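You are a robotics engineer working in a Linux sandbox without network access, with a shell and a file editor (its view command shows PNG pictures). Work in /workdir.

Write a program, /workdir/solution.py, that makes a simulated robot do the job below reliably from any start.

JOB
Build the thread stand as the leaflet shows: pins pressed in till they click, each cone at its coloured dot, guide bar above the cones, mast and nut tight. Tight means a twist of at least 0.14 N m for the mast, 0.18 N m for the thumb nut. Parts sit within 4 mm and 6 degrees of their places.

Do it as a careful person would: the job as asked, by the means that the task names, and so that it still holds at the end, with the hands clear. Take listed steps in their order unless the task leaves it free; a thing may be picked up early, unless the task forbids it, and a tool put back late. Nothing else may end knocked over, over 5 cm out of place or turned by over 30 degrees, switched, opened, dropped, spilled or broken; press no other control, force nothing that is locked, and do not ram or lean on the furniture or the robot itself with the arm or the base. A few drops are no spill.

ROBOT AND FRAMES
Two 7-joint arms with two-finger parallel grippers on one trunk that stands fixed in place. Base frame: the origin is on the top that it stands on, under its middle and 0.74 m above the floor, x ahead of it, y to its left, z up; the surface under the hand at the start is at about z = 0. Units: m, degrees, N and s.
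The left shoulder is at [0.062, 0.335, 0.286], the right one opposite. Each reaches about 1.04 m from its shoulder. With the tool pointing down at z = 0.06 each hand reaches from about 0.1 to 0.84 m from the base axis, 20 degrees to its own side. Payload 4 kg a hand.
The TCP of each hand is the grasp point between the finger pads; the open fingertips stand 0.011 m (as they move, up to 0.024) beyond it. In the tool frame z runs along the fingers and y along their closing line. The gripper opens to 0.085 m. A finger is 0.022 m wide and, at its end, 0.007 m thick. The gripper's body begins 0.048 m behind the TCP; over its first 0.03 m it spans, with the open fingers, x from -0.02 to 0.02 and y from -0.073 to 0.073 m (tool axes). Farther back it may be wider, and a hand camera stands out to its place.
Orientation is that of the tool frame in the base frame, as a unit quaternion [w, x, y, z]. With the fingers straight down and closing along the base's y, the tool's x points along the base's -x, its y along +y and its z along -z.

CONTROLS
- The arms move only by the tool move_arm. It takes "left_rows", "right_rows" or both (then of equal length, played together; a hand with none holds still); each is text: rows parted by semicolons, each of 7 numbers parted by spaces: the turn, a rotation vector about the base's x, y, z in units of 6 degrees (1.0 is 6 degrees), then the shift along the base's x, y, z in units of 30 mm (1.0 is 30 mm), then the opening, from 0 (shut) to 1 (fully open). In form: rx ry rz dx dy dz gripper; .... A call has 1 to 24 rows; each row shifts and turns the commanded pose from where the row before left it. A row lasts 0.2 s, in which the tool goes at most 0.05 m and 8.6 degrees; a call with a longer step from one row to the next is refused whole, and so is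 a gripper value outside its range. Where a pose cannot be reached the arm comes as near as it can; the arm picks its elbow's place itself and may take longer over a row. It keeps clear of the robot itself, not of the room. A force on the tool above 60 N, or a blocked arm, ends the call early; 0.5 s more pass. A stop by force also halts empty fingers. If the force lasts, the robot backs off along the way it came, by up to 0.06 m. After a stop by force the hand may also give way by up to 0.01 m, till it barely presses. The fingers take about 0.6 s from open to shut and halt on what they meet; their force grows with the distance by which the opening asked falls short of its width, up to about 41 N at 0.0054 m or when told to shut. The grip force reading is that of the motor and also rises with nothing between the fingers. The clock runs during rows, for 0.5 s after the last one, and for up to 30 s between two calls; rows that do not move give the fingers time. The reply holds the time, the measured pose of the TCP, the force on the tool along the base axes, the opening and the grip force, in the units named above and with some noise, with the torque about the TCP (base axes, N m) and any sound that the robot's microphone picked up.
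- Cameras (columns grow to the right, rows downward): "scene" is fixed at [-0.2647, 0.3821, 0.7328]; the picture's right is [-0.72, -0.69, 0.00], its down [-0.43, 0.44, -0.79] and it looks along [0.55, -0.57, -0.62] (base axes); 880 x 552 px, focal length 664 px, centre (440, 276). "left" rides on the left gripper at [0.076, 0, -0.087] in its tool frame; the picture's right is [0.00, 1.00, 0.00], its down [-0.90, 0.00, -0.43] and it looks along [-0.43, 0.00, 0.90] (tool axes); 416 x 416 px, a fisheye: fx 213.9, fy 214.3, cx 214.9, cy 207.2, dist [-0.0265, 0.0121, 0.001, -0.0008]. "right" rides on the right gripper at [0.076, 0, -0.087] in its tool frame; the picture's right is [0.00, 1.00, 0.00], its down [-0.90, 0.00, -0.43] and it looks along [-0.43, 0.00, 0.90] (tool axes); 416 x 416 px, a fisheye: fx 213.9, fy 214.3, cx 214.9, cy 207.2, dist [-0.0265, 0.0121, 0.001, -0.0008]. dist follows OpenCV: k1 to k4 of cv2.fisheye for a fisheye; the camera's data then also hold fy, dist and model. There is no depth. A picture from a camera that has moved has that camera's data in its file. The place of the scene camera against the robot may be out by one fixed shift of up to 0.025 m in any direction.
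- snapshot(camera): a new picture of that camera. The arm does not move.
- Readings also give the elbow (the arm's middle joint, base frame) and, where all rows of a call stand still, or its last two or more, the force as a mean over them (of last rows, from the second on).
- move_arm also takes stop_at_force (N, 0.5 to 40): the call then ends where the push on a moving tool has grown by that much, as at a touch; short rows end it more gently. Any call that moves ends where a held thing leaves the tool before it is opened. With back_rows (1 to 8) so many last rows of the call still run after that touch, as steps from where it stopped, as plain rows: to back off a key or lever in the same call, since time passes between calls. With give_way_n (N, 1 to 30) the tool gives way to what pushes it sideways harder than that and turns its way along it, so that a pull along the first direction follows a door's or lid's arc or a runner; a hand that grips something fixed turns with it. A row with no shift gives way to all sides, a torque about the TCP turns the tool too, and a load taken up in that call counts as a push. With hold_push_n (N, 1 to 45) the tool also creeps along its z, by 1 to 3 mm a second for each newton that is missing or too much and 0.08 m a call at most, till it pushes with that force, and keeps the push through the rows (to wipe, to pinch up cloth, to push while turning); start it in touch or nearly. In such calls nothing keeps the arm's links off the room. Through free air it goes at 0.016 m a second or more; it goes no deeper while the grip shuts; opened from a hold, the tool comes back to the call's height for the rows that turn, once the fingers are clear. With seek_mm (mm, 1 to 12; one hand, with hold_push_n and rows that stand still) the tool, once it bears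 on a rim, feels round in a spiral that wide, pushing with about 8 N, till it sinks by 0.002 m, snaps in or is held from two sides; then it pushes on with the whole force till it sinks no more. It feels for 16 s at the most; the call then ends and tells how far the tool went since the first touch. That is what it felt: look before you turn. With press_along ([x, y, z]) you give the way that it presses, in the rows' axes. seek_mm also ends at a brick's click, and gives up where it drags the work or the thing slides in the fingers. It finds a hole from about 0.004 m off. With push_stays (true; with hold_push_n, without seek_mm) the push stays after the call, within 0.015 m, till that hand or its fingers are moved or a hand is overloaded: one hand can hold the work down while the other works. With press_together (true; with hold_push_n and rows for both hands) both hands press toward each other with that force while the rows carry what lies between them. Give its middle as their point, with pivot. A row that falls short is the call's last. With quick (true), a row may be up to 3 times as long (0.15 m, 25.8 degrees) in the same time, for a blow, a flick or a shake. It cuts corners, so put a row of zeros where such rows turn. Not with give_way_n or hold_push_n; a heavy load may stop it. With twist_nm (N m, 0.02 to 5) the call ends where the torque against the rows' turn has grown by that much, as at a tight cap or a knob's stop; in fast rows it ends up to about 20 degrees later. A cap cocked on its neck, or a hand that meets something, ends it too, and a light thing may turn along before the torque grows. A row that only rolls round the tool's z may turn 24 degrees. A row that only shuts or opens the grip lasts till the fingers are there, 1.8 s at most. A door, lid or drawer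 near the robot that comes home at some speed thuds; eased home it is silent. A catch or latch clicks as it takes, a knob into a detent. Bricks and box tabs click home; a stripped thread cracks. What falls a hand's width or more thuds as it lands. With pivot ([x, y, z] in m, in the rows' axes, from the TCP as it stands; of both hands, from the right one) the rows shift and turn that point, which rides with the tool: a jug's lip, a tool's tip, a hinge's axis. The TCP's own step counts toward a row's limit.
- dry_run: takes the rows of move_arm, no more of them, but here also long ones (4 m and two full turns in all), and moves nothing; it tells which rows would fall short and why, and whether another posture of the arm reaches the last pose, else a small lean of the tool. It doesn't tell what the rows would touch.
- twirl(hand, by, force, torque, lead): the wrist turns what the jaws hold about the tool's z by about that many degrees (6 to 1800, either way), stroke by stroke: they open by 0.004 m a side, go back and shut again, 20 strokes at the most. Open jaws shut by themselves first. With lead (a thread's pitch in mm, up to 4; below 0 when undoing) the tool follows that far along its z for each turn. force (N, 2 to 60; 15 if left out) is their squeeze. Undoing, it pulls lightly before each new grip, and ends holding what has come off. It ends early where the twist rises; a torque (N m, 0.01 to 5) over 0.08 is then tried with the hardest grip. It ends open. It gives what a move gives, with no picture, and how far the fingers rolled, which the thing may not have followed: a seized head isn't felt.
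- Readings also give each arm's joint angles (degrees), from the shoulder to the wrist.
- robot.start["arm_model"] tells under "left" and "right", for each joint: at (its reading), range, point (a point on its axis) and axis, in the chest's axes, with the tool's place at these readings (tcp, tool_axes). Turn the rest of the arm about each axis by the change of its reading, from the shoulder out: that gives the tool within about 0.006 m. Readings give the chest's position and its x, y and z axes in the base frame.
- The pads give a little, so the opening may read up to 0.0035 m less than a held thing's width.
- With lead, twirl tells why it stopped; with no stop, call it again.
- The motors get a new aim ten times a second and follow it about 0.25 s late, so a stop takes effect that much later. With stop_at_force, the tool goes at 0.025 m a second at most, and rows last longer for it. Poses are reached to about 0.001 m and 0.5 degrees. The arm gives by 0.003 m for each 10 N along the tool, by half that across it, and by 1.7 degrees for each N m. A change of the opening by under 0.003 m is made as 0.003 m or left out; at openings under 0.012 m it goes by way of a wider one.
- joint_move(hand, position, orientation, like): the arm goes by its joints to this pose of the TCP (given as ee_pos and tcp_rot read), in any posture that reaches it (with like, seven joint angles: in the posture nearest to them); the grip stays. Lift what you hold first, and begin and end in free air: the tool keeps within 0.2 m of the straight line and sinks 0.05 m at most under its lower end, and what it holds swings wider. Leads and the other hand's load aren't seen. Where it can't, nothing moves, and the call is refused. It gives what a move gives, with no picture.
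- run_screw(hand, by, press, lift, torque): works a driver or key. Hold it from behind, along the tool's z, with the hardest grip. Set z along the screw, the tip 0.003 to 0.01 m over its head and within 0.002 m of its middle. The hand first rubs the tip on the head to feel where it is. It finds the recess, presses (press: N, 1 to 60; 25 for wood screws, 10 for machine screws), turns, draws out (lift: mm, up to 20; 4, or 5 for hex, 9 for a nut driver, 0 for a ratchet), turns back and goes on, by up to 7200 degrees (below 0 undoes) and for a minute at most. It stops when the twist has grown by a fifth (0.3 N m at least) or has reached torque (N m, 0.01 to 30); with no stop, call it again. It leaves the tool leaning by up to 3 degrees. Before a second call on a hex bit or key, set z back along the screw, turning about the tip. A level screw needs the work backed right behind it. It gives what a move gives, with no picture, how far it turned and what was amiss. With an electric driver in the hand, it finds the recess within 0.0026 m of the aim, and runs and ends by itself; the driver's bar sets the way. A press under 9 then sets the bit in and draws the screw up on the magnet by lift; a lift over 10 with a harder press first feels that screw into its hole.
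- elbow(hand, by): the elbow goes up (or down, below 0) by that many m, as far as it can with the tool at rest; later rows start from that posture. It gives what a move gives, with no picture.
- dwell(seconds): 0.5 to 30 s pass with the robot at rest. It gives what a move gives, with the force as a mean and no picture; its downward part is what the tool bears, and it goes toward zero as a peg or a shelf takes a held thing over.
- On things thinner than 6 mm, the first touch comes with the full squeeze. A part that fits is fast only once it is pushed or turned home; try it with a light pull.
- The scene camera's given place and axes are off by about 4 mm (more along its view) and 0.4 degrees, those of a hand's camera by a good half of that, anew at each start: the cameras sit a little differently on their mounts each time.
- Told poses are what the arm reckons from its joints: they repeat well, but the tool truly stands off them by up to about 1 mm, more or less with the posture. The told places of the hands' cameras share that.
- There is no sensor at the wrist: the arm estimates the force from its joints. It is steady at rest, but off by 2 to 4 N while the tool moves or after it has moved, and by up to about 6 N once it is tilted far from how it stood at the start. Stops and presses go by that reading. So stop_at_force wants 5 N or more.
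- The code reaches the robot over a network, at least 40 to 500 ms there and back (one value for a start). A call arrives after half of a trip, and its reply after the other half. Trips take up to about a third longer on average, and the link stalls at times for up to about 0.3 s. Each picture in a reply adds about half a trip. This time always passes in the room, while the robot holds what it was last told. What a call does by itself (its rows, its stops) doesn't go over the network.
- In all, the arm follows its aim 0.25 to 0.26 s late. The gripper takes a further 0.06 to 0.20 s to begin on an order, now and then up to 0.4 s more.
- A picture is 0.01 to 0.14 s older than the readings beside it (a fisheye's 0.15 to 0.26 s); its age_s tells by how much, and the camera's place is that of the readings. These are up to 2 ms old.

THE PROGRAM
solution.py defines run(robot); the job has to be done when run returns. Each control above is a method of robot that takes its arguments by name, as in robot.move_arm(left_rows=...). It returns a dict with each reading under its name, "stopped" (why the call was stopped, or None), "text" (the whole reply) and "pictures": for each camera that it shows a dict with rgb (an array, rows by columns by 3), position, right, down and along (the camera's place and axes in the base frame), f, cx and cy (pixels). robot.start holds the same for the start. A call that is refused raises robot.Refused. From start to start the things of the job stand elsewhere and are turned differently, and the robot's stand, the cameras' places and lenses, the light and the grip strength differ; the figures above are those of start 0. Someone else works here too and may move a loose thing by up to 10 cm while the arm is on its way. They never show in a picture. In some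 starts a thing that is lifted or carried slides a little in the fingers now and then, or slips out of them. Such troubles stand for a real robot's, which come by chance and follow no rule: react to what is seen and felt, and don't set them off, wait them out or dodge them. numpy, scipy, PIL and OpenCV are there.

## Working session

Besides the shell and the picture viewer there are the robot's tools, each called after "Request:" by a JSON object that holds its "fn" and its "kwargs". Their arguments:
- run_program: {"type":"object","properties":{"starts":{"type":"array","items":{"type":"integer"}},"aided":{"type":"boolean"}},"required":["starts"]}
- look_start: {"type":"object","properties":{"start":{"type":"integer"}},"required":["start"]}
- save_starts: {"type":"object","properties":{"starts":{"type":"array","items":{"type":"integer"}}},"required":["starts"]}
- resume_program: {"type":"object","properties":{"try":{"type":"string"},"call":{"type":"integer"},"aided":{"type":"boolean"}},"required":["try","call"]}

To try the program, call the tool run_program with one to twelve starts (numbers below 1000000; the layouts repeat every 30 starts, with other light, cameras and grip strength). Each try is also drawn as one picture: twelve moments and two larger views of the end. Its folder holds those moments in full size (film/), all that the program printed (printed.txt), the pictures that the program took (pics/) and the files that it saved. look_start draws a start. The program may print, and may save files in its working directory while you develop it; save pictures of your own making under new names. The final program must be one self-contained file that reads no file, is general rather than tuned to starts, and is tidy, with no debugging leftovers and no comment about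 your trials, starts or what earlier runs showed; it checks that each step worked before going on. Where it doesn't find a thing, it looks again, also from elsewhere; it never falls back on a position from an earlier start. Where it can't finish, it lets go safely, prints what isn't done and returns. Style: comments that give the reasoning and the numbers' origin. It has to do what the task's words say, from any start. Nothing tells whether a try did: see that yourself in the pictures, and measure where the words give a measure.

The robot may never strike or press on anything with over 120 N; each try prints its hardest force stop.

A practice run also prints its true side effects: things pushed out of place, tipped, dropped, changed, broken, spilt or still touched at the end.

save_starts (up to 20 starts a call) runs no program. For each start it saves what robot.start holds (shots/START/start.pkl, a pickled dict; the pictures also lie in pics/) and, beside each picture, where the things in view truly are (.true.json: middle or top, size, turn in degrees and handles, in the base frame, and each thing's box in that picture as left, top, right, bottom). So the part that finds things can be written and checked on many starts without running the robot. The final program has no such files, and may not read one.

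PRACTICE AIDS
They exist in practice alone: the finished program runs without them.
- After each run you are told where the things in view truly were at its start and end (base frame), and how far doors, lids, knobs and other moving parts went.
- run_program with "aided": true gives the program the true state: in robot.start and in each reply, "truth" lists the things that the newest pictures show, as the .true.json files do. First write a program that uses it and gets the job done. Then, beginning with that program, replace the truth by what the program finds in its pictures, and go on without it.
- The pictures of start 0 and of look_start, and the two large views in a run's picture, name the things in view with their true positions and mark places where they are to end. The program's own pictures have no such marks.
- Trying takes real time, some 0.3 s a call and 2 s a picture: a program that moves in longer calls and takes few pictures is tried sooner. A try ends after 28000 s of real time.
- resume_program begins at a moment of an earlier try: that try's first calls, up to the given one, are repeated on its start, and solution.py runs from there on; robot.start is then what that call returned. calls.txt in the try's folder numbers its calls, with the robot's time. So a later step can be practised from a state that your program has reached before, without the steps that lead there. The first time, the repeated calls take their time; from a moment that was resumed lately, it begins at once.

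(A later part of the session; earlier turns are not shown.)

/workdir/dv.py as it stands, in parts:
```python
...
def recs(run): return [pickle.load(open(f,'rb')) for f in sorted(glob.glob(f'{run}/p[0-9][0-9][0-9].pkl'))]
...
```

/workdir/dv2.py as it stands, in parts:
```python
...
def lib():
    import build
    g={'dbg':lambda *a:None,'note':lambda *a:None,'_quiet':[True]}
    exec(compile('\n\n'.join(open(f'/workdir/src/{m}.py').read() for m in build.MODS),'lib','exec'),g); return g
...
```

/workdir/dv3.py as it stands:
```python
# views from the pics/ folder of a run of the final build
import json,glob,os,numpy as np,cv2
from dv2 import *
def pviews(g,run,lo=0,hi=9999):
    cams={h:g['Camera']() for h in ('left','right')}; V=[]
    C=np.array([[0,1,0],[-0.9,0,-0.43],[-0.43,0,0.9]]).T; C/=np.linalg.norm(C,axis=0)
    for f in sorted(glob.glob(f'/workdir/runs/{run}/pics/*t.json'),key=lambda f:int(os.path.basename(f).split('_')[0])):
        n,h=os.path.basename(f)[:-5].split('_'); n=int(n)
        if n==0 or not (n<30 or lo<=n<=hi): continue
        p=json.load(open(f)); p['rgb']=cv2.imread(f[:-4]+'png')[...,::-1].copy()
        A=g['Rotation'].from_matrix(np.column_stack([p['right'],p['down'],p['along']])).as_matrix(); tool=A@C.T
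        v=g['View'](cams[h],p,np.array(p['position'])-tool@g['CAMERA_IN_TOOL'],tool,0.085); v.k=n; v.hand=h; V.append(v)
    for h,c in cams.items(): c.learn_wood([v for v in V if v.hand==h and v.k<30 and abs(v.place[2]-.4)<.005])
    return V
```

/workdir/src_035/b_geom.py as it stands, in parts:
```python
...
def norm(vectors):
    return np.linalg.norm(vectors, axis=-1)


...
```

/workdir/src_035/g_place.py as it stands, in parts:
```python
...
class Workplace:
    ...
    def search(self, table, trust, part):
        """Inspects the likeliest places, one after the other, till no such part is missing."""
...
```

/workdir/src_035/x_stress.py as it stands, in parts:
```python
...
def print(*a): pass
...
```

View /workdir/runs/037_start120/film.png

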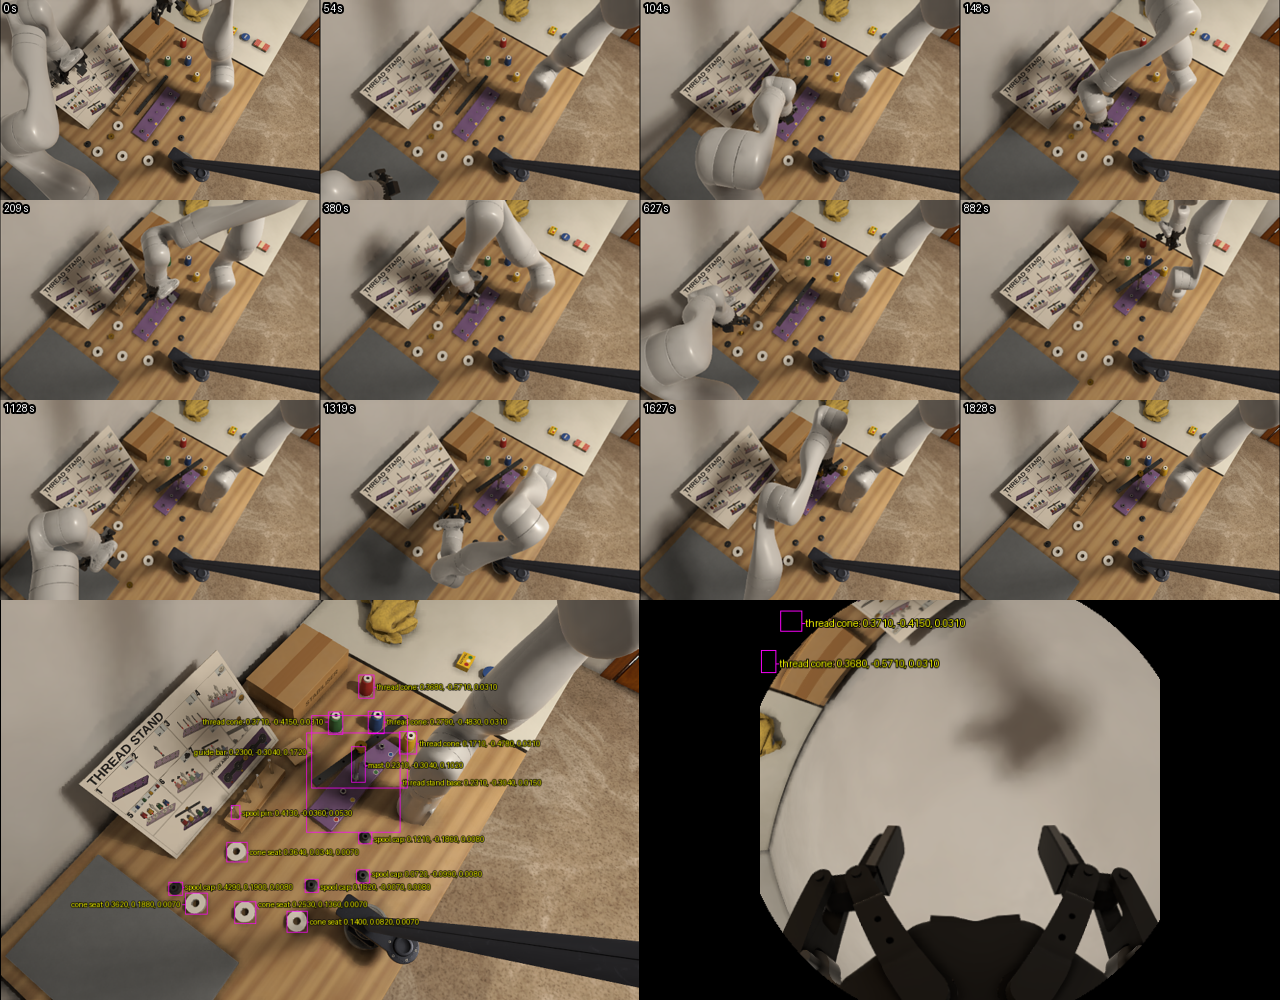

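```bash
cd /workdir && python3 - <<'E'
import dv
last=None
for k,r in enumerate(dv.recs('runs/037_start120')):
    T=r['truth']; T=T['things'] if isinstance(T,dict) else T or []
    b=[(t['centre'],t['yaw']) for t in T if 'base' in t['name'] or 'bar' in t['name']]
    if b and b!=last and k>28: print(k,r['call'],r['tag'],b)
    last=b or last
    if k>52: break
E
sed -n '331,366p' runs/037_start120/log.txt | sed -E 's/orientation: \[[^]]*\], //' | cut -c1-290; sed -n '240,300p' src/f_plan.py
```

```text
30 157 high bar [([0.245, -0.135, 0.015], -90.0), ([0.244, -0.136, 0.254], -90.0)]
31 160 over bar [([0.245, -0.135, 0.015], -90.0), ([0.245, -0.136, 0.254], -90.0)]
32 173 done bar [([0.245, -0.135, 0.015], -90.0), ([0.245, -0.136, 0.172], -90.0)]
49 285 survey [([0.231, -0.304, 0.015], -94.0), ([0.232, -0.304, 0.172], -107.0)]
note relay nut 71 right lean -30 60 upright 60 to [0.165  0.204  0.2416]
  #251 joint_move {hand: left, position: [0.4627, 0.33, 0.7449], like: [0.0, -10.0, 0.0, 55.0, 0.0, 80.0, 14.7]} | t=642.1 p=[0.4629, 0.3303, 0.7454] F=[-0.2, -1.9, -1.7] w=0.0853 g=0.0 J=[2.6, -9.9, 1.8, 54.8, 1.0, 80.3, 14.4] stop=None []
  #252 move_arm {right_rows: 1x[0.00000 0.00000 0.00000 0.00000 0.00000 0.00000 0.43529]} | t=643.3 p=[0.4628, -0.33, 0.7446] F=[0.4, 0.4, 1.4] w=0.0369 g=0.0 J=[2.4, -10.1, 1.7, 55.2, 0.8, 79.9, 138.8] stop=None []
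  #253 joint_move {hand: right, position: [0.4029, 0.1163, 0.2485], like: [66.7, 46.8, -0.0, 53.7, 26.5, 93.7, 61.5]} | t=648.0 p=[0.4026, 0.1167, 0.2482] F=[2.9, -0.8, 0.5] w=0.0369 g=0.1 J=[66.9, 46.7, 0.6, 53.8, 26.2, 93.5, 61.8] stop=None []
  #254 dry {'right_rows': '6x[0.00000 0.00000 0.00000 0.00000 0.00000 -1.22222 0.43529]'} every row is in reach
  #255 move_arm {right_rows: 7x[0.00000 0.00000 0.00000 0.00000 0.00000 -0.83333 0.43529]} | t=650.2 p=[0.4029, 0.1164, 0.0728] F=[1.6, -1.4, 1.2] w=0.0369 g=0.1 J=[66.7, 57.2, 0.4, 66.2, 27.6, 73.2, 51.3] stop=None []
  #257 snap p044 right hover nut real=1063
  #258 move_arm {right_rows: 12x[0.00000 0.00000 0.00000 0.00000 0.00000 -0.12500 0.43529], stop_at_force: 6} | t=654.5 p=[0.4026, 0.1164, 0.0278] F=[1.9, 0.7, 1.6] w=0.0369 g=0.1 J=[66.8, 61.0, 0.5, 67.1, 28.1, 69.0, 49.1] stop=None []
  #259 move_arm {right_rows: 1x[0.00000 0.00000 0.00000 0.00000 0.00000 0.00000 0.00000]} | t=655.5 p=[0.4026, 0.1166, 0.0281] F=[1.7, 0.9, 1.7] w=0.026 g=35.1 J=[66.8, 61.0, 0.5, 67.1, 28.1, 68.9, 49.1] stop=None []
width nut 26.0 27.0
  #260 move_arm {right_rows: 4x[0.00000 0.00000 0.00000 0.00000 0.00000 0.25000 0.00000]} | t=656.9 p=[0.4029, 0.1165, 0.0579] F=[2.4, -0.6, -2.8] w=0.026 g=35.1 J=[66.6, 58.3, 0.1, 66.8, 27.9, 71.6, 50.4] stop=None []
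  #261 move_arm {right_rows: 10x[0.00000 0.00000 0.00000 0.00000 0.00000 0.63333 0.00000]} | t=659.5 p=[0.4028, 0.1161, 0.2477] F=[3.5, 0.3, -1.8] w=0.026 g=34.5 J=[66.0, 46.8, -1.3, 53.9, 27.4, 93.7, 61.1] stop=None []
  #262 joint_move {hand: right, position: [0.165, 0.204, 0.2416], like: [48.5, 59.0, -17.3, 52.6, -36.3, 101.6, 121.1]} | t=664.8 p=[0.1648, 0.2035, 0.2416] F=[-1.1, -0.3, -2.9] w=0.026 g=34.6 J=[47.5, 59.7, -19.9, 52.4, -34.3, 100.7, 120.2] stop=None []
  #263 move_arm {right_rows: 24x[0.00000 0.00000 0.00000 0.00000 0.00000 -0.16402 0.00000], stop_at_force: 6} | t=670.2 p=[0.1649, 0.2039, 0.1243] F=[-0.3, 0.6, 0.5] w=0.026 g=34.6 J=[47.8, 68.6, -18.3, 55.6, -32.1, 92.5, 128.9] stop=None []
  #264 move_arm {right_rows: 20x[0.00000 0.00000 0.00000 0.00000 0.00000 -0.16402 0.00000], stop_at_force: 6} | t=674.9 p=[0.1647, 0.2034, 0.026] F=[-0.1, 0.4, -0.7] w=0.026 g=34.6 J=[48.1, 78.3, -18.2, 52.8, -29.8, 87.7, 133.7] stop=None []
  #265 move_arm {right_rows: 8x[0.00000 0.00000 0.00000 0.00000 0.00000 -0.07875 0.00000], stop_at_force: 6} | t=676.4 p=[0.1648, 0.204, 0.0218] F=[-0.3, -0.3, 1.8] w=0.026 g=35.2 J=[48.0, 78.8, -18.3, 52.5, -29.6, 87.6, 133.8] stop=stopped in row 4 (right hand): the force on the tool chan
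  #266 move_arm {right_rows: 7x[0.00000 0.00000 0.00000 0.00000 0.00000 -0.07406 0.00000], stop_at_force: 6} | t=677.6 p=[0.1649, 0.204, 0.0217] F=[-0.6, -0.4, 1.8] w=0.026 g=35.1 J=[48.0, 79.0, -18.5, 52.3, -29.6, 87.8, 133.9] stop=stopped in row 3 (right hand): the force on the tool chan
note down 0.0086 0 [-0.6 -0.4  1.8]
  #267 move_arm {right_rows: 1x[0.00000 0.00000 0.00000 0.00000 0.00000 0.00000 0.43529]} | t=678.6 p=[0.1649, 0.204, 0.0216] F=[-0.4, -0.2, 0.9] w=0.0372 g=0.0 J=[48.0, 79.0, -18.5, 52.3, -29.6, 87.7, 133.9] stop=None []
  #268 move_arm {right_rows: 3x[0.00000 0.00000 0.00000 -0.00000 -0.00055 0.31763 0.43529]} | t=679.9 p=[0.1646, 0.2032, 0.0504] F=[-1.3, -0.4, -0.8] w=0.0372 g=0.1 J=[47.6, 76.0, -19.2, 53.9, -29.7, 88.5, 132.5] stop=None []
  #269 move_arm {right_rows: 1x[0.00000 0.00000 0.00000 0.00000 0.00000 0.00000 0.31765]} | t=680.9 p=[0.165, 0.2034, 0.0509] F=[-1.5, 0.2, -0.6] w=0.0273 g=0.0 J=[47.6, 76.0, -19.2, 53.8, -29.7, 88.6, 132.4] stop=None []
  #270 move_arm {right_rows: 5x[0.00000 0.00000 0.00000 0.00000 0.00000 1.27574 0.31765]} | t=682.6 p=[0.1652, 0.2041, 0.2422] F=[-0.3, -1.6, -1.7] w=0.0273 g=0.0 J=[46.8, 60.0, -21.8, 52.2, -33.1, 100.4, 119.5] stop=None []
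  #271 move_arm {right_rows: 1x[0.00000 0.00000 0.00000 0.00000 0.00000 0.00000 1.00000]} | t=684.1 p=[0.1651, 0.2041, 0.2417] F=[-0.3, -1.9, -1.5] w=0.0853 g=0.1 J=[46.8, 60.1, -21.9, 52.2, -33.1, 100.4, 119.6] stop=None []
  #272 joint_move {hand: right, position: [0.162, 0.1963, 0.112], like: [79.0, 41.4, -0.0, 83.5, -0.0, 55.1, -112.4]} | t=696.6 p=[0.1619, 0.1958, 0.1119] F=[0.0, -0.6, -0.9] w=0.0853 g=0.1 J=[79.8, 41.4, 1.7, 83.6, -1.5, 55.1, -111.0] stop=None []
  #274 snap p045 right close nut real=1117
  #275 joint_move {hand: right, position: [0.2061, 0.2371, 0.112], like: [75.6, 47.3, -0.0, 71.2, -0.0, 61.6, 56.1]} | t=707.1 p=[0.2058, 0.2366, 0.1117] F=[0.9, 0.2, 1.2] w=0.0853 g=0.0 J=[74.2, 47.4, -2.6, 71.1, 2.2, 61.6, 54.3] stop=None []
  #277 snap p046 right close nut real=1126
  #278 joint_move {hand: right, position: [0.2535, 0.1825, 0.2726], like: [63.4, 28.5, -5.9, 75.9, -1.1, 67.7, 67.3]} | t=710.1 p=[0.2539, 0.1826, 0.2731] F=[0.8, -0.8, -0.7] w=0.0853 g=0.0 J=[61.9, 28.8, -8.0, 75.6, -0.1, 67.8, 66.8] stop=None []
  #279 joint_move {hand: right, position: [0.1378, 0.1978, 0.112], like: [81.6, 41.1, -0.0, 84.1, -0.0, 54.8, 125.0]} | t=713.8 p=[0.1375, 0.1978, 0.1117] F=[3.6, 0.2, 0.0] w=0.0853 g=0.2 J=[81.2, 41.1, -0.5, 84.3, 0.5, 54.5, 124.6] stop=None []
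  #281 snap p047 right close nut real=1133
pose nut [(0, 0, 0, 0.82), (90, 28, 0, 0.46), (180, 0, 0, 0.59)]
note inspect nut 0.82149386 [0.1501 0.2042 0.008 ] 0 0
TROUBLE no loose nut is in view
  #282 snap p048 right trouble real=1138
  #283 joint_move {hand: right, position: [0.1582, -0.4563, 0.313], like: [-81.5, -22.4, -17.0, 121.2, -6.5, 80.4, -8.2]} | t=725.6 p=[0.158, -0.4562, 0.3128] F=[3.6, -0.7, 2.1] w=0.0853 g=0.1 J=[-77.5, -21.7, -14.4, 120.9, -5.4, 80.2, -9.8] stop=None []
  #285 snap p049 right survey real=1148
        found = columns(hand, np.array([tcp, tcp]), tools, (0.09, TRAVEL_HEIGHT), balls, room, cost)
        shifts.update(dict.fromkeys(found, (approach, stroke)))
    return shifts


def twirl_columns(hand, target, grip, stroke, room):
    """Upright columns from which the open hand can roll clockwise by stroke degrees."""
    kind, tools = target.kind, tool_frame(YAWS)
    tcps = target.foot - tools @ grip.held.foot
    around = hand_cost(hand_balls(kind.width + 0.012, kind.width), tcps, tools, room)
    swept = np.max([np.roll(around, turned) for turned in range(int(stroke / YAWS[1]) + 3)], 0)
    found = columns(hand, tcps, tools, (0.05, TRAVEL_HEIGHT - kind.home - kind.low), grip.open_hand, room, swept)
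    # Tightening turns the last joint toward its end on the arm's own side: it starts well short of that.
    return [column for column in found if -135 < SIDE[hand] * column.joints[6] < max(-60, 130 - stroke)]


def swing_cost(start, end):
    """The joints move together at about 20 degrees a second: 2 for each second."""
    return 0.1 * np.abs(start - end).max(-1)


def route(hand, start, goal, balls, room, random, detour):
    """Postures on the way to the goal that keep these balls, the hand and its load, clear."""
    def gaps(joints):
        """The least gaps, in all of these postures, to the firm things and to the vague ones."""
        centres = placed(balls, *forward(hand, joints)[2:])
        firm = np.minimum(clearance(centres, balls[:, 3], [TABLE, *room.firm]), link_gap(hand, joints, balls, room))
        return np.array([firm.min(), clearance(centres, balls[:, 3], room.vague).min()])

    def clear(first, last):
        return all(gaps(np.linspace(first, last, 3 + int(np.abs(first - last).max() / 4))) > needed)

    def way_to(via, direct, *others):
        near = sorted(others, key=lambda way: swing_cost(way[-1], via) + 5 * len(way))[:2]
        return next((way for way in [direct, *near] if clear(way[-1], via)), None)

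    # 25 mm covers the error of the arm's model; an end that is tighter than that has to be accepted.
    needed = np.minimum([0.025, 0.01], gaps(np.array([start, goal])) - [0.004, 0.01])
    if not detour and clear(start, goal):
        return []
    # Clear swings spread from both ends, ever wider and partly toward the parked posture, till they meet.
    trees = [[start]], [[goal]]
    for spread in np.linspace(6, 40, 500):
        via = random.dirichlet([1, 1, 0.4]) @ [start, goal, PARKED] + random.normal(0, spread, 7)
        via = np.clip(via, JOINT_LOW[hand] + 8, JOINT_HIGH - 8)
        if all(gaps(via[None]) > needed):
            ways = [way_to(via, *tree) for tree in trees]
            if all(ways):
                return [*ways[0][1:], via, *ways[1][:0:-1]]
            for tree, way in zip(trees, ways):
                tree += [[*way, via]] if way else []
    raise NoWay(f'the {hand} arm finds no clear way')
```

```bash
cd /workdir && cat > /tmp/s1.py <<'E'
import sys; sys.path.insert(0,'/workdir')
from dv3 import *
g=lib(); norm=g['norm']
for k in (47,48):
    T=dv.rec('runs/037_start120',k)['truth']; T=T['things'] if isinstance(T,dict) else T; print(k,[t['centre'] for t in T if 'base' in t['name']])
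def geo(h,a,b):
    p=g['forward'](h,np.linspace(a,b,25))[2]; d=p[-1]-p[0]; t=np.clip((p-p[0])@d/(d@d+1e-12),0,1)
    return norm(p-p[0]-t[:,None]*d).max(), min(p[0,2],p[-1,2])-p[:,2].min(), p, norm(p-np.linspace(p[0],p[-1],25)).max()
a=np.array([81.2,41.1,-0.5,84.3,0.5,54.5,124.6]); b=np.array([-81.5,-22.4,-17,121.2,-6.5,80.4,-8.2])
dev,sink,p,_=geo('right',a,b); print(dev,sink); print(p[::2].round(2).tolist())
R=[]
for f in sorted(glob.glob('runs/0[23][0-9]_*/log.txt')):
    J={};t0=None;prev=''
    for l in open(f):
        m=re.match(r'\s+#(\d+) (\w+) \{(?:hand: )?(left|right).*\| t=(\S+) .* J=\[([^\]]*)\]',l)
        if 'REFUSED' in l and 'joint_move' in l:
            h=re.search(r'hand.?: .?(left|right)',l)[1]; like=np.array(re.search(r'like.?: \[([^\]]*)\]',l)[1].split(','),float)
            if h in J: d,s,p,d2=geo(h,J[h],like); R.append((f[5:-8],0,d,s,np.abs(like-J[h]).max(),-1,min(p[0,2],p[-1,2]),d2,0))
        if not m: continue
        j=np.array(m[5].split(','),float); h=m[3]
        if m[2]=='joint_move' and h in J:
            d,s,p,d2=geo(h,J[h],j); R.append((f[5:-8],int(m[1]),d,s,np.abs(j-J[h]).max(),float(m[4])-t0,min(p[0,2],p[-1,2]),d2,int(m[1])-n0))
        J[h]=j; t0=float(m[4]); n0=int(m[1])
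pickle.dump(R,open('/tmp/sw.pkl','wb'))
A=np.array([r[1:] for r in R]); ok=A[:,4]>=0; print(len(A),(~ok).sum())
for lo,hi in ((0,.05),(.05,.1),(.1,.15),(.15,.2),(.2,.25),(.25,.3),(.3,1)):
    m=(A[:,1]>=lo)&(A[:,1]<hi); q=m&ok&(A[:,3]>60); ex=A[q,4]-A[q,3]/20-1.4*(A[q,7]>1)
    print(lo,hi,'n',m.sum(),'refused',(m&~ok).sum(),'low end',(m&ok&(A[:,5]<.22)).sum(),'extra s',np.percentile(ex,[5,25,50,75]).round(1) if q.any() else '')
print('sink>0.05',(ok&(A[:,2]>.05)).sum(),(~ok&(A[:,2]>.05)).sum(),'sink>0.03',(ok&(A[:,2]>.03)).sum())
for r in [r for r in R if r[2]>.2 and r[5]>0][-14:]: print(r[0],np.round(r[1:],2).tolist())
E
python3 /tmp/s1.py; grep -h "REFUSED" runs/0[23]*/log.txt | sed 's/.*REFUSED//' | cut -c1-110 | sort | uniq -c | sort -rn | head -5
```

```text
47 [[0.245, -0.135, 0.015]]
48 [[0.245, -0.135, 0.015]]
0.27610435741048595 0.0
[[0.14, 0.2, 0.11], [0.24, 0.15, 0.15], [0.32, 0.08, 0.18], [0.38, -0.0, 0.21], [0.41, -0.09, 0.23], [0.43, -0.18, 0.26], [0.42, -0.26, 0.27], [0.39, -0.33, 0.29], [0.35, -0.39, 0.3], [0.3, -0.43, 0.31], [0.25, -0.45, 0.31], [0.2, -0.46, 0.32], [0.16, -0.46, 0.31]]
8800 97
0 0.05 n 5855 refused 44 low end 2139 extra s [0.5 0.8 1.  1.4]
0.05 0.1 n 1536 refused 23 low end 153 extra s [0.3 0.8 1.  1.3]
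0.1 0.15 n 826 refused 13 low end 347 extra s [0.3 0.8 1.  2.3]
0.15 0.2 n 398 refused 4 low end 240 extra s [0.3 0.6 1.  2.8]
0.2 0.25 n 142 refused 6 low end 87 extra s [0.3 0.7 0.9 1.8]
0.25 0.3 n 23 refused 3 low end 13 extra s [0.4 0.9 1.2 2.2]
0.3 1 n 20 refused 4 low end 1 extra s [0.6 1.4 2.9 5.4]
sink>0.05 10 4 sink>0.03 27
037_start117 [257.0, 0.27, 0.0, 144.4, 8.9, 0.11, 0.27, 1.0]
037_start117 [298.0, 0.21, 0.0, 120.8, 7.1, 0.11, 0.22, 1.0]
037_start117 [301.0, 0.21, 0.0, 75.6, 6.1, 0.11, 0.22, 3.0]
037_start117 [326.0, 0.21, 0.01, 102.7, 6.2, 0.24, 0.21, 1.0]
037_start117 [328.0, 0.21, 0.0, 81.7, 4.6, 0.11, 0.21, 1.0]
037_start117 [331.0, 0.2, 0.0, 81.4, 6.4, 0.11, 0.21, 3.0]
037_start117 [358.0, 0.22, 0.0, 72.8, 4.5, 0.24, 0.22, 1.0]
037_start117 [400.0, 0.26, 0.0, 217.7, 11.9, 0.15, 0.26, 1.0]
037_start117 [433.0, 0.28, 0.0, 142.3, 8.5, 0.11, 0.28, 1.0]
037_start120 [283.0, 0.28, 0.0, 158.7, 11.8, 0.11, 0.31, 4.0]
037_start120 [312.0, 0.21, 0.0, 75.5, 4.1, 0.11, 0.21, 1.0]
037_start120 [319.0, 0.27, 0.0, 242.3, 21.0, 0.11, 0.29, 3.0]
037_start120 [372.0, 0.26, 0.0, 155.0, 8.6, 0.11, 0.26, 1.0]
037_start120 [421.0, 0.21, 0.0, 168.7, 9.3, 0.11, 0.21, 1.0]
     97  it found no way there; nothing moved
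```

```bash
cd /workdir && ls src && wc -l src/*.py && cat src/e_arm.py
```

```text
a_head.py
b2_parts.py
b_geom.py
c_view.py
d2_find.py
d_fit.py
e_arm.py
f_plan.py
g_place.py
h_job.py
x_drop.py
x_elbow.py
x_faults.py
x_nut.py
x_resume.py
x_stress.py
x_surv2.py
x_survey.py
z_dev.py
    32 src/a_head.py
   187 src/b2_parts.py
   200 src/b_geom.py
   152 src/c_view.py
   262 src/d2_find.py
   317 src/d_fit.py
   162 src/e_arm.py
   291 src/f_plan.py
   299 src/g_place.py
   569 src/h_job.py
    53 src/x_drop.py
    22 src/x_elbow.py
    82 src/x_faults.py
    16 src/x_nut.py
    35 src/x_resume.py
    45 src/x_stress.py
     5 src/x_surv2.py
    52 src/x_survey.py
    45 src/z_dev.py
  2826 total
# ---------------------------------------------------------------- one arm

ROW_SHIFT, ROW_TURN = 0.03, 6.0      # the units of move_arm's rows
MOST_ROWS = 24
PARKED = np.array([0, -10, 0, 55, 0, 80, 0.0])   # whole forearm and hand above 0.7 m


class Arm:
    """Keeps one arm's readings and its commanded pose, from which move_arm's rows count."""

    def __init__(self, robot, name):
        self.robot, self.name = robot, name
        self.camera = Camera()
        self.heard = False    # whether a click has sounded since this was last cleared
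        self.held = None      # the part in the fingers, in the tool's frame
        self.source = None    # where it stood, and the column in which it was picked up
        self.read(robot.start if name + '_ee_pos' in robot.start else robot.dwell(seconds=0.5))
        self.opening = min(self.width, FULL_OPENING)
        self.aim_here()
        self.ceiling = self.tcp[2]      # the top of the column that it works in

    def read(self, reply):
        w, x, y, z = reply[self.name + '_tcp_rot']
        self.tool = Rotation.from_quat([x, y, z, w]).as_matrix()
        self.tcp = np.array(reply[self.name + '_ee_pos'], float)
        self.joints = np.array(reply[self.name + '_joint angles'], float)
        self.force = np.array(reply[self.name + '_wrist_force'], float)
        self.width = reply[self.name + '_width']
        self.stopped, self.text = reply.get('stopped') or '', reply.get('text', '')

    def aim_here(self):
        self.aim, self.aim_tool = self.tcp.copy(), self.tool.copy()

    def call(self, control, **arguments):
        self.read(getattr(self.robot, control)(**arguments))
        self.heard |= bool(re.search(r'heard:.*(snap|click)', self.text))
        if self.stopped:
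            self.aim_here()
        slipped, load = 'left the tool' in self.stopped, self.held and self.load
        if slipped:
            # The closing fingers may catch the part again by its top: their width then tells.
            self.read(self.robot.dwell(seconds=1.5))
        if self.held and self.width < 0.003:
            self.held = None
            raise Trouble('the part slipped out of the fingers', load)
        if self.held and slipped:
            raise Trouble('the part slipped in the fingers')

    def row(self, shift=(0, 0, 0), rotation=(0, 0, 0)):
        numbers = [*np.divide(rotation, ROW_TURN), *np.divide(shift, ROW_SHIFT),
                   self.opening / FULL_OPENING]
        return ' '.join(f'{number:.5f}' for number in numbers)

    def rows_to(self, tcp, tool, step):
        rotation = Rotation.from_matrix(tool @ self.aim_tool.T).as_rotvec(degrees=True)
        count = int(max(1, np.ceil(norm(tcp - self.aim) / step), np.ceil(norm(rotation) / 8)))
        return [self.row((tcp - self.aim) / count, rotation / count)] * count

    def play(self, rows, **options):
        self.call('move_arm', **{self.name + '_rows': ';'.join(rows)}, **options)

    def glide(self, tcp, tool=None, step=0.04, **options):
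        """Moves in a straight line. False where a touch ended the move early."""
        tcp = np.array(tcp, float)
        tool = self.aim_tool if tool is None else tool
        rows = self.rows_to(tcp, tool, step)
        for first in range(0, len(rows), MOST_ROWS):
            self.play(rows[first:first + MOST_ROWS], **options)
            if self.stopped:
                return False
        self.aim, self.aim_tool = tcp, tool
        return True

    def go(self, tcp, tool=None, step=0.04):
        """A straight move through free air that has to arrive."""
        force = self.force
        for _ in range(3):
            if not self.glide(tcp, tool, step):
                raise Trouble(f'the {self.name} arm was stopped: {self.stopped}')
            if norm(self.tcp - tcp) < 0.003:
                return
            if norm(self.force) > max(norm(force), 10):
                break
            # After a press the commanded pose lies deeper than the hand: start again from here.
            tool = self.aim_tool
            self.aim_here()
        raise Trouble(f'the {self.name} arm does not reach {np.round(tcp, 3)}')

    def feel_down(self, depth, step=0.0025):
        """Goes down by depth, or till it touches something. True where it touched.

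        The force reading wanders by up to 4 N, so 6 N count as a touch; as it can also jump, a touch
        has to come twice. A stop is 0.25 s late: at 2.5 mm a row that adds 3 mm of give, or 10 N.
        """
        floor = self.aim[2] - depth
        return not any(self.glide([*self.aim[:2], floor], step=step, stop_at_force=6) for _ in range(2))

    def reach_down(self, depth):
        """Takes the open fingers down round a part. They may find its support up to 3 mm higher than thought."""
        floor = self.aim[2] - depth
        if self.feel_down(depth, step=0.004):
            if self.tcp[2] > floor + 0.003:
                raise Trouble('the fingers met something on their way down')
            self.go(self.aim + 0.001 * UP)

    def press(self, travel):
        """Pushes down in steps of 2 mm, or 7 N, till it clicks, has gone that far or pushes with 45 N."""
        floor = self.tcp[2] - travel
        for _ in range(16):
            if self.heard or self.tcp[2] < floor or norm(self.force) > 45:
                break
            self.glide(self.aim - 0.002 * UP)
            dbg('press', self.tcp[2], self.force, self.heard)  # dev

    def withdraw(self, step=0.04):
        """Goes back up the column that it is in."""
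        if self.aim[2] < self.ceiling - 0.001:
            self.go([*self.aim[:2], self.ceiling], step=step)

    @property
    def parked(self):
        return np.abs(self.joints - PARKED)[:6].max() < 5

    @property
    def load(self):
        return self.held.carried(self.tcp, self.tool)

    def can_go(self, tcp, tool=None):
        rows = self.rows_to(np.array(tcp), self.aim_tool if tool is None else tool, 0.04)
        return 'fall short' not in self.robot.dry_run(**{self.name + '_rows': ';'.join(rows)})['text']

    def set_opening(self, opening):
        self.opening = float(np.clip(opening, 0, FULL_OPENING))
        self.play([self.row()])

    def swing(self, joints, tcp=None, tool=None, splits=2):
        """Goes by the joints to that posture; a swing that is refused is made in two halves."""
        in_passing = tcp is None
        if in_passing:
            tcp, tool = forward(self.name, joints)[2:]
        x, y, z, w = Rotation.from_matrix(tool).as_quat()
        try:
            self.call('joint_move', hand=self.name, position=tcp.tolist(),
                      orientation=[w, x, y, z], like=np.round(joints, 1).tolist())
        except self.robot.Refused:
            if not splits:
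                raise
            self.swing((self.joints + joints) / 2, splits=splits - 1)
            self.swing(joints, tcp, tool, splits - 1)
        if self.stopped:
            raise Trouble(f'the {self.name} arm was stopped: {self.stopped}')
        self.aim, self.aim_tool = tcp.copy(), tool
        # The way on was only checked from the planned posture, which the robot is free to change.
        if in_passing and np.abs(self.joints - joints).max() > 20:
            raise NoWay(f'the {self.name} arm took another posture')

    def look(self):
        """A picture at rest: it is up to 0.26 s old, so the arm first stands still for longer."""
        self.call('dwell', seconds=0.5)
        picture = self.robot.snapshot(camera=self.name)['pictures'][self.name]
        _v = View(self.camera, picture, self.tcp, self.tool, self.width); _v.k = len(_pics) - 1; return _v  # dev
        return View(self.camera, picture, self.tcp, self.tool, self.width)
```

```bash
cd /workdir && cat /tmp/s1.py; cat /tmp/ed.py; cat build.py
```

```text
import sys; sys.path.insert(0,'/workdir')
from dv3 import *
g=lib(); norm=g['norm']
for k in (47,48):
    T=dv.rec('runs/037_start120',k)['truth']; T=T['things'] if isinstance(T,dict) else T; print(k,[t['centre'] for t in T if 'base' in t['name']])
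def geo(h,a,b):
    p=g['forward'](h,np.linspace(a,b,25))[2]; d=p[-1]-p[0]; t=np.clip((p-p[0])@d/(d@d+1e-12),0,1)
    return norm(p-p[0]-t[:,None]*d).max(), min(p[0,2],p[-1,2])-p[:,2].min(), p, norm(p-np.linspace(p[0],p[-1],25)).max()
a=np.array([81.2,41.1,-0.5,84.3,0.5,54.5,124.6]); b=np.array([-81.5,-22.4,-17,121.2,-6.5,80.4,-8.2])
dev,sink,p,_=geo('right',a,b); print(dev,sink); print(p[::2].round(2).tolist())
R=[]
for f in sorted(glob.glob('runs/0[23][0-9]_*/log.txt')):
    J={};t0=None;prev=''
    for l in open(f):
        m=re.match(r'\s+#(\d+) (\w+) \{(?:hand: )?(left|right).*\| t=(\S+) .* J=\[([^\]]*)\]',l)
        if 'REFUSED' in l and 'joint_move' in l:
            h=re.search(r'hand.?: .?(left|right)',l)[1]; like=np.array(re.search(r'like.?: \[([^\]]*)\]',l)[1].split(','),float)
            if h in J: d,s,p,d2=geo(h,J[h],like); R.append((f[5:-8],0,d,s,np.abs(like-J[h]).max(),-1,min(p[0,2],p[-1,2]),d2,0))
        if not m: continue
        j=np.array(m[5].split(','),float); h=m[3]
        if m[2]=='joint_move' and h in J:
            d,s,p,d2=geo(h,J[h],j); R.append((f[5:-8],int(m[1]),d,s,np.abs(j-J[h]).max(),float(m[4])-t0,min(p[0,2],p[-1,2]),d2,int(m[1])-n0))
        J[h]=j; t0=float(m[4]); n0=int(m[1])
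pickle.dump(R,open('/tmp/sw.pkl','wb'))
A=np.array([r[1:] for r in R]); ok=A[:,4]>=0; print(len(A),(~ok).sum())
for lo,hi in ((0,.05),(.05,.1),(.1,.15),(.15,.2),(.2,.25),(.25,.3),(.3,1)):
    m=(A[:,1]>=lo)&(A[:,1]<hi); q=m&ok&(A[:,3]>60); ex=A[q,4]-A[q,3]/20-1.4*(A[q,7]>1)
    print(lo,hi,'n',m.sum(),'refused',(m&~ok).sum(),'low end',(m&ok&(A[:,5]<.22)).sum(),'extra s',np.percentile(ex,[5,25,50,75]).round(1) if q.any() else '')
print('sink>0.05',(ok&(A[:,2]>.05)).sum(),(~ok&(A[:,2]>.05)).sum(),'sink>0.03',(ok&(A[:,2]>.03)).sum())
for r in [r for r in R if r[2]>.2 and r[5]>0][-14:]: print(r[0],np.round(r[1:],2).tolist())
def edit(p,*pairs):
    p='/workdir/src/'+p+'.py'; s=open(p).read()
    for a,b in pairs:
        assert s.count(a)==1,(p,a,s.count(a)); s=s.replace(a,b)
    open(p,'w').write(s)
def between(p,a,b,new):
    p='/workdir/src/'+p+'.py'; s=open(p).read(); i=s.index(a); j=s.index(b,i) if b else len(s)
    open(p,'w').write(s[:i]+new+s[j:])
import sys,re
MODS=['a_head','b_geom','b2_parts','c_view','d_fit','d2_find','e_arm','f_plan','g_place','h_job']
def build(final=False,extra=()):
    src='\n\n'.join(open(f'/workdir/src/{m}.py').read() for m in MODS+([] if final else ['z_dev'])+list(extra))
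    if final: src=''.join(l for l in src.splitlines(True) if not l.rstrip().endswith('# dev'))
    return src
if __name__=='__main__':
    a=sys.argv[1:]; final='final' in a
    src=build(final,[x for x in a if x!='final']); compile(src,'solution.py','exec'); open('/workdir/solution.py','w').write(src); print(len(src.splitlines()),'lines')
```

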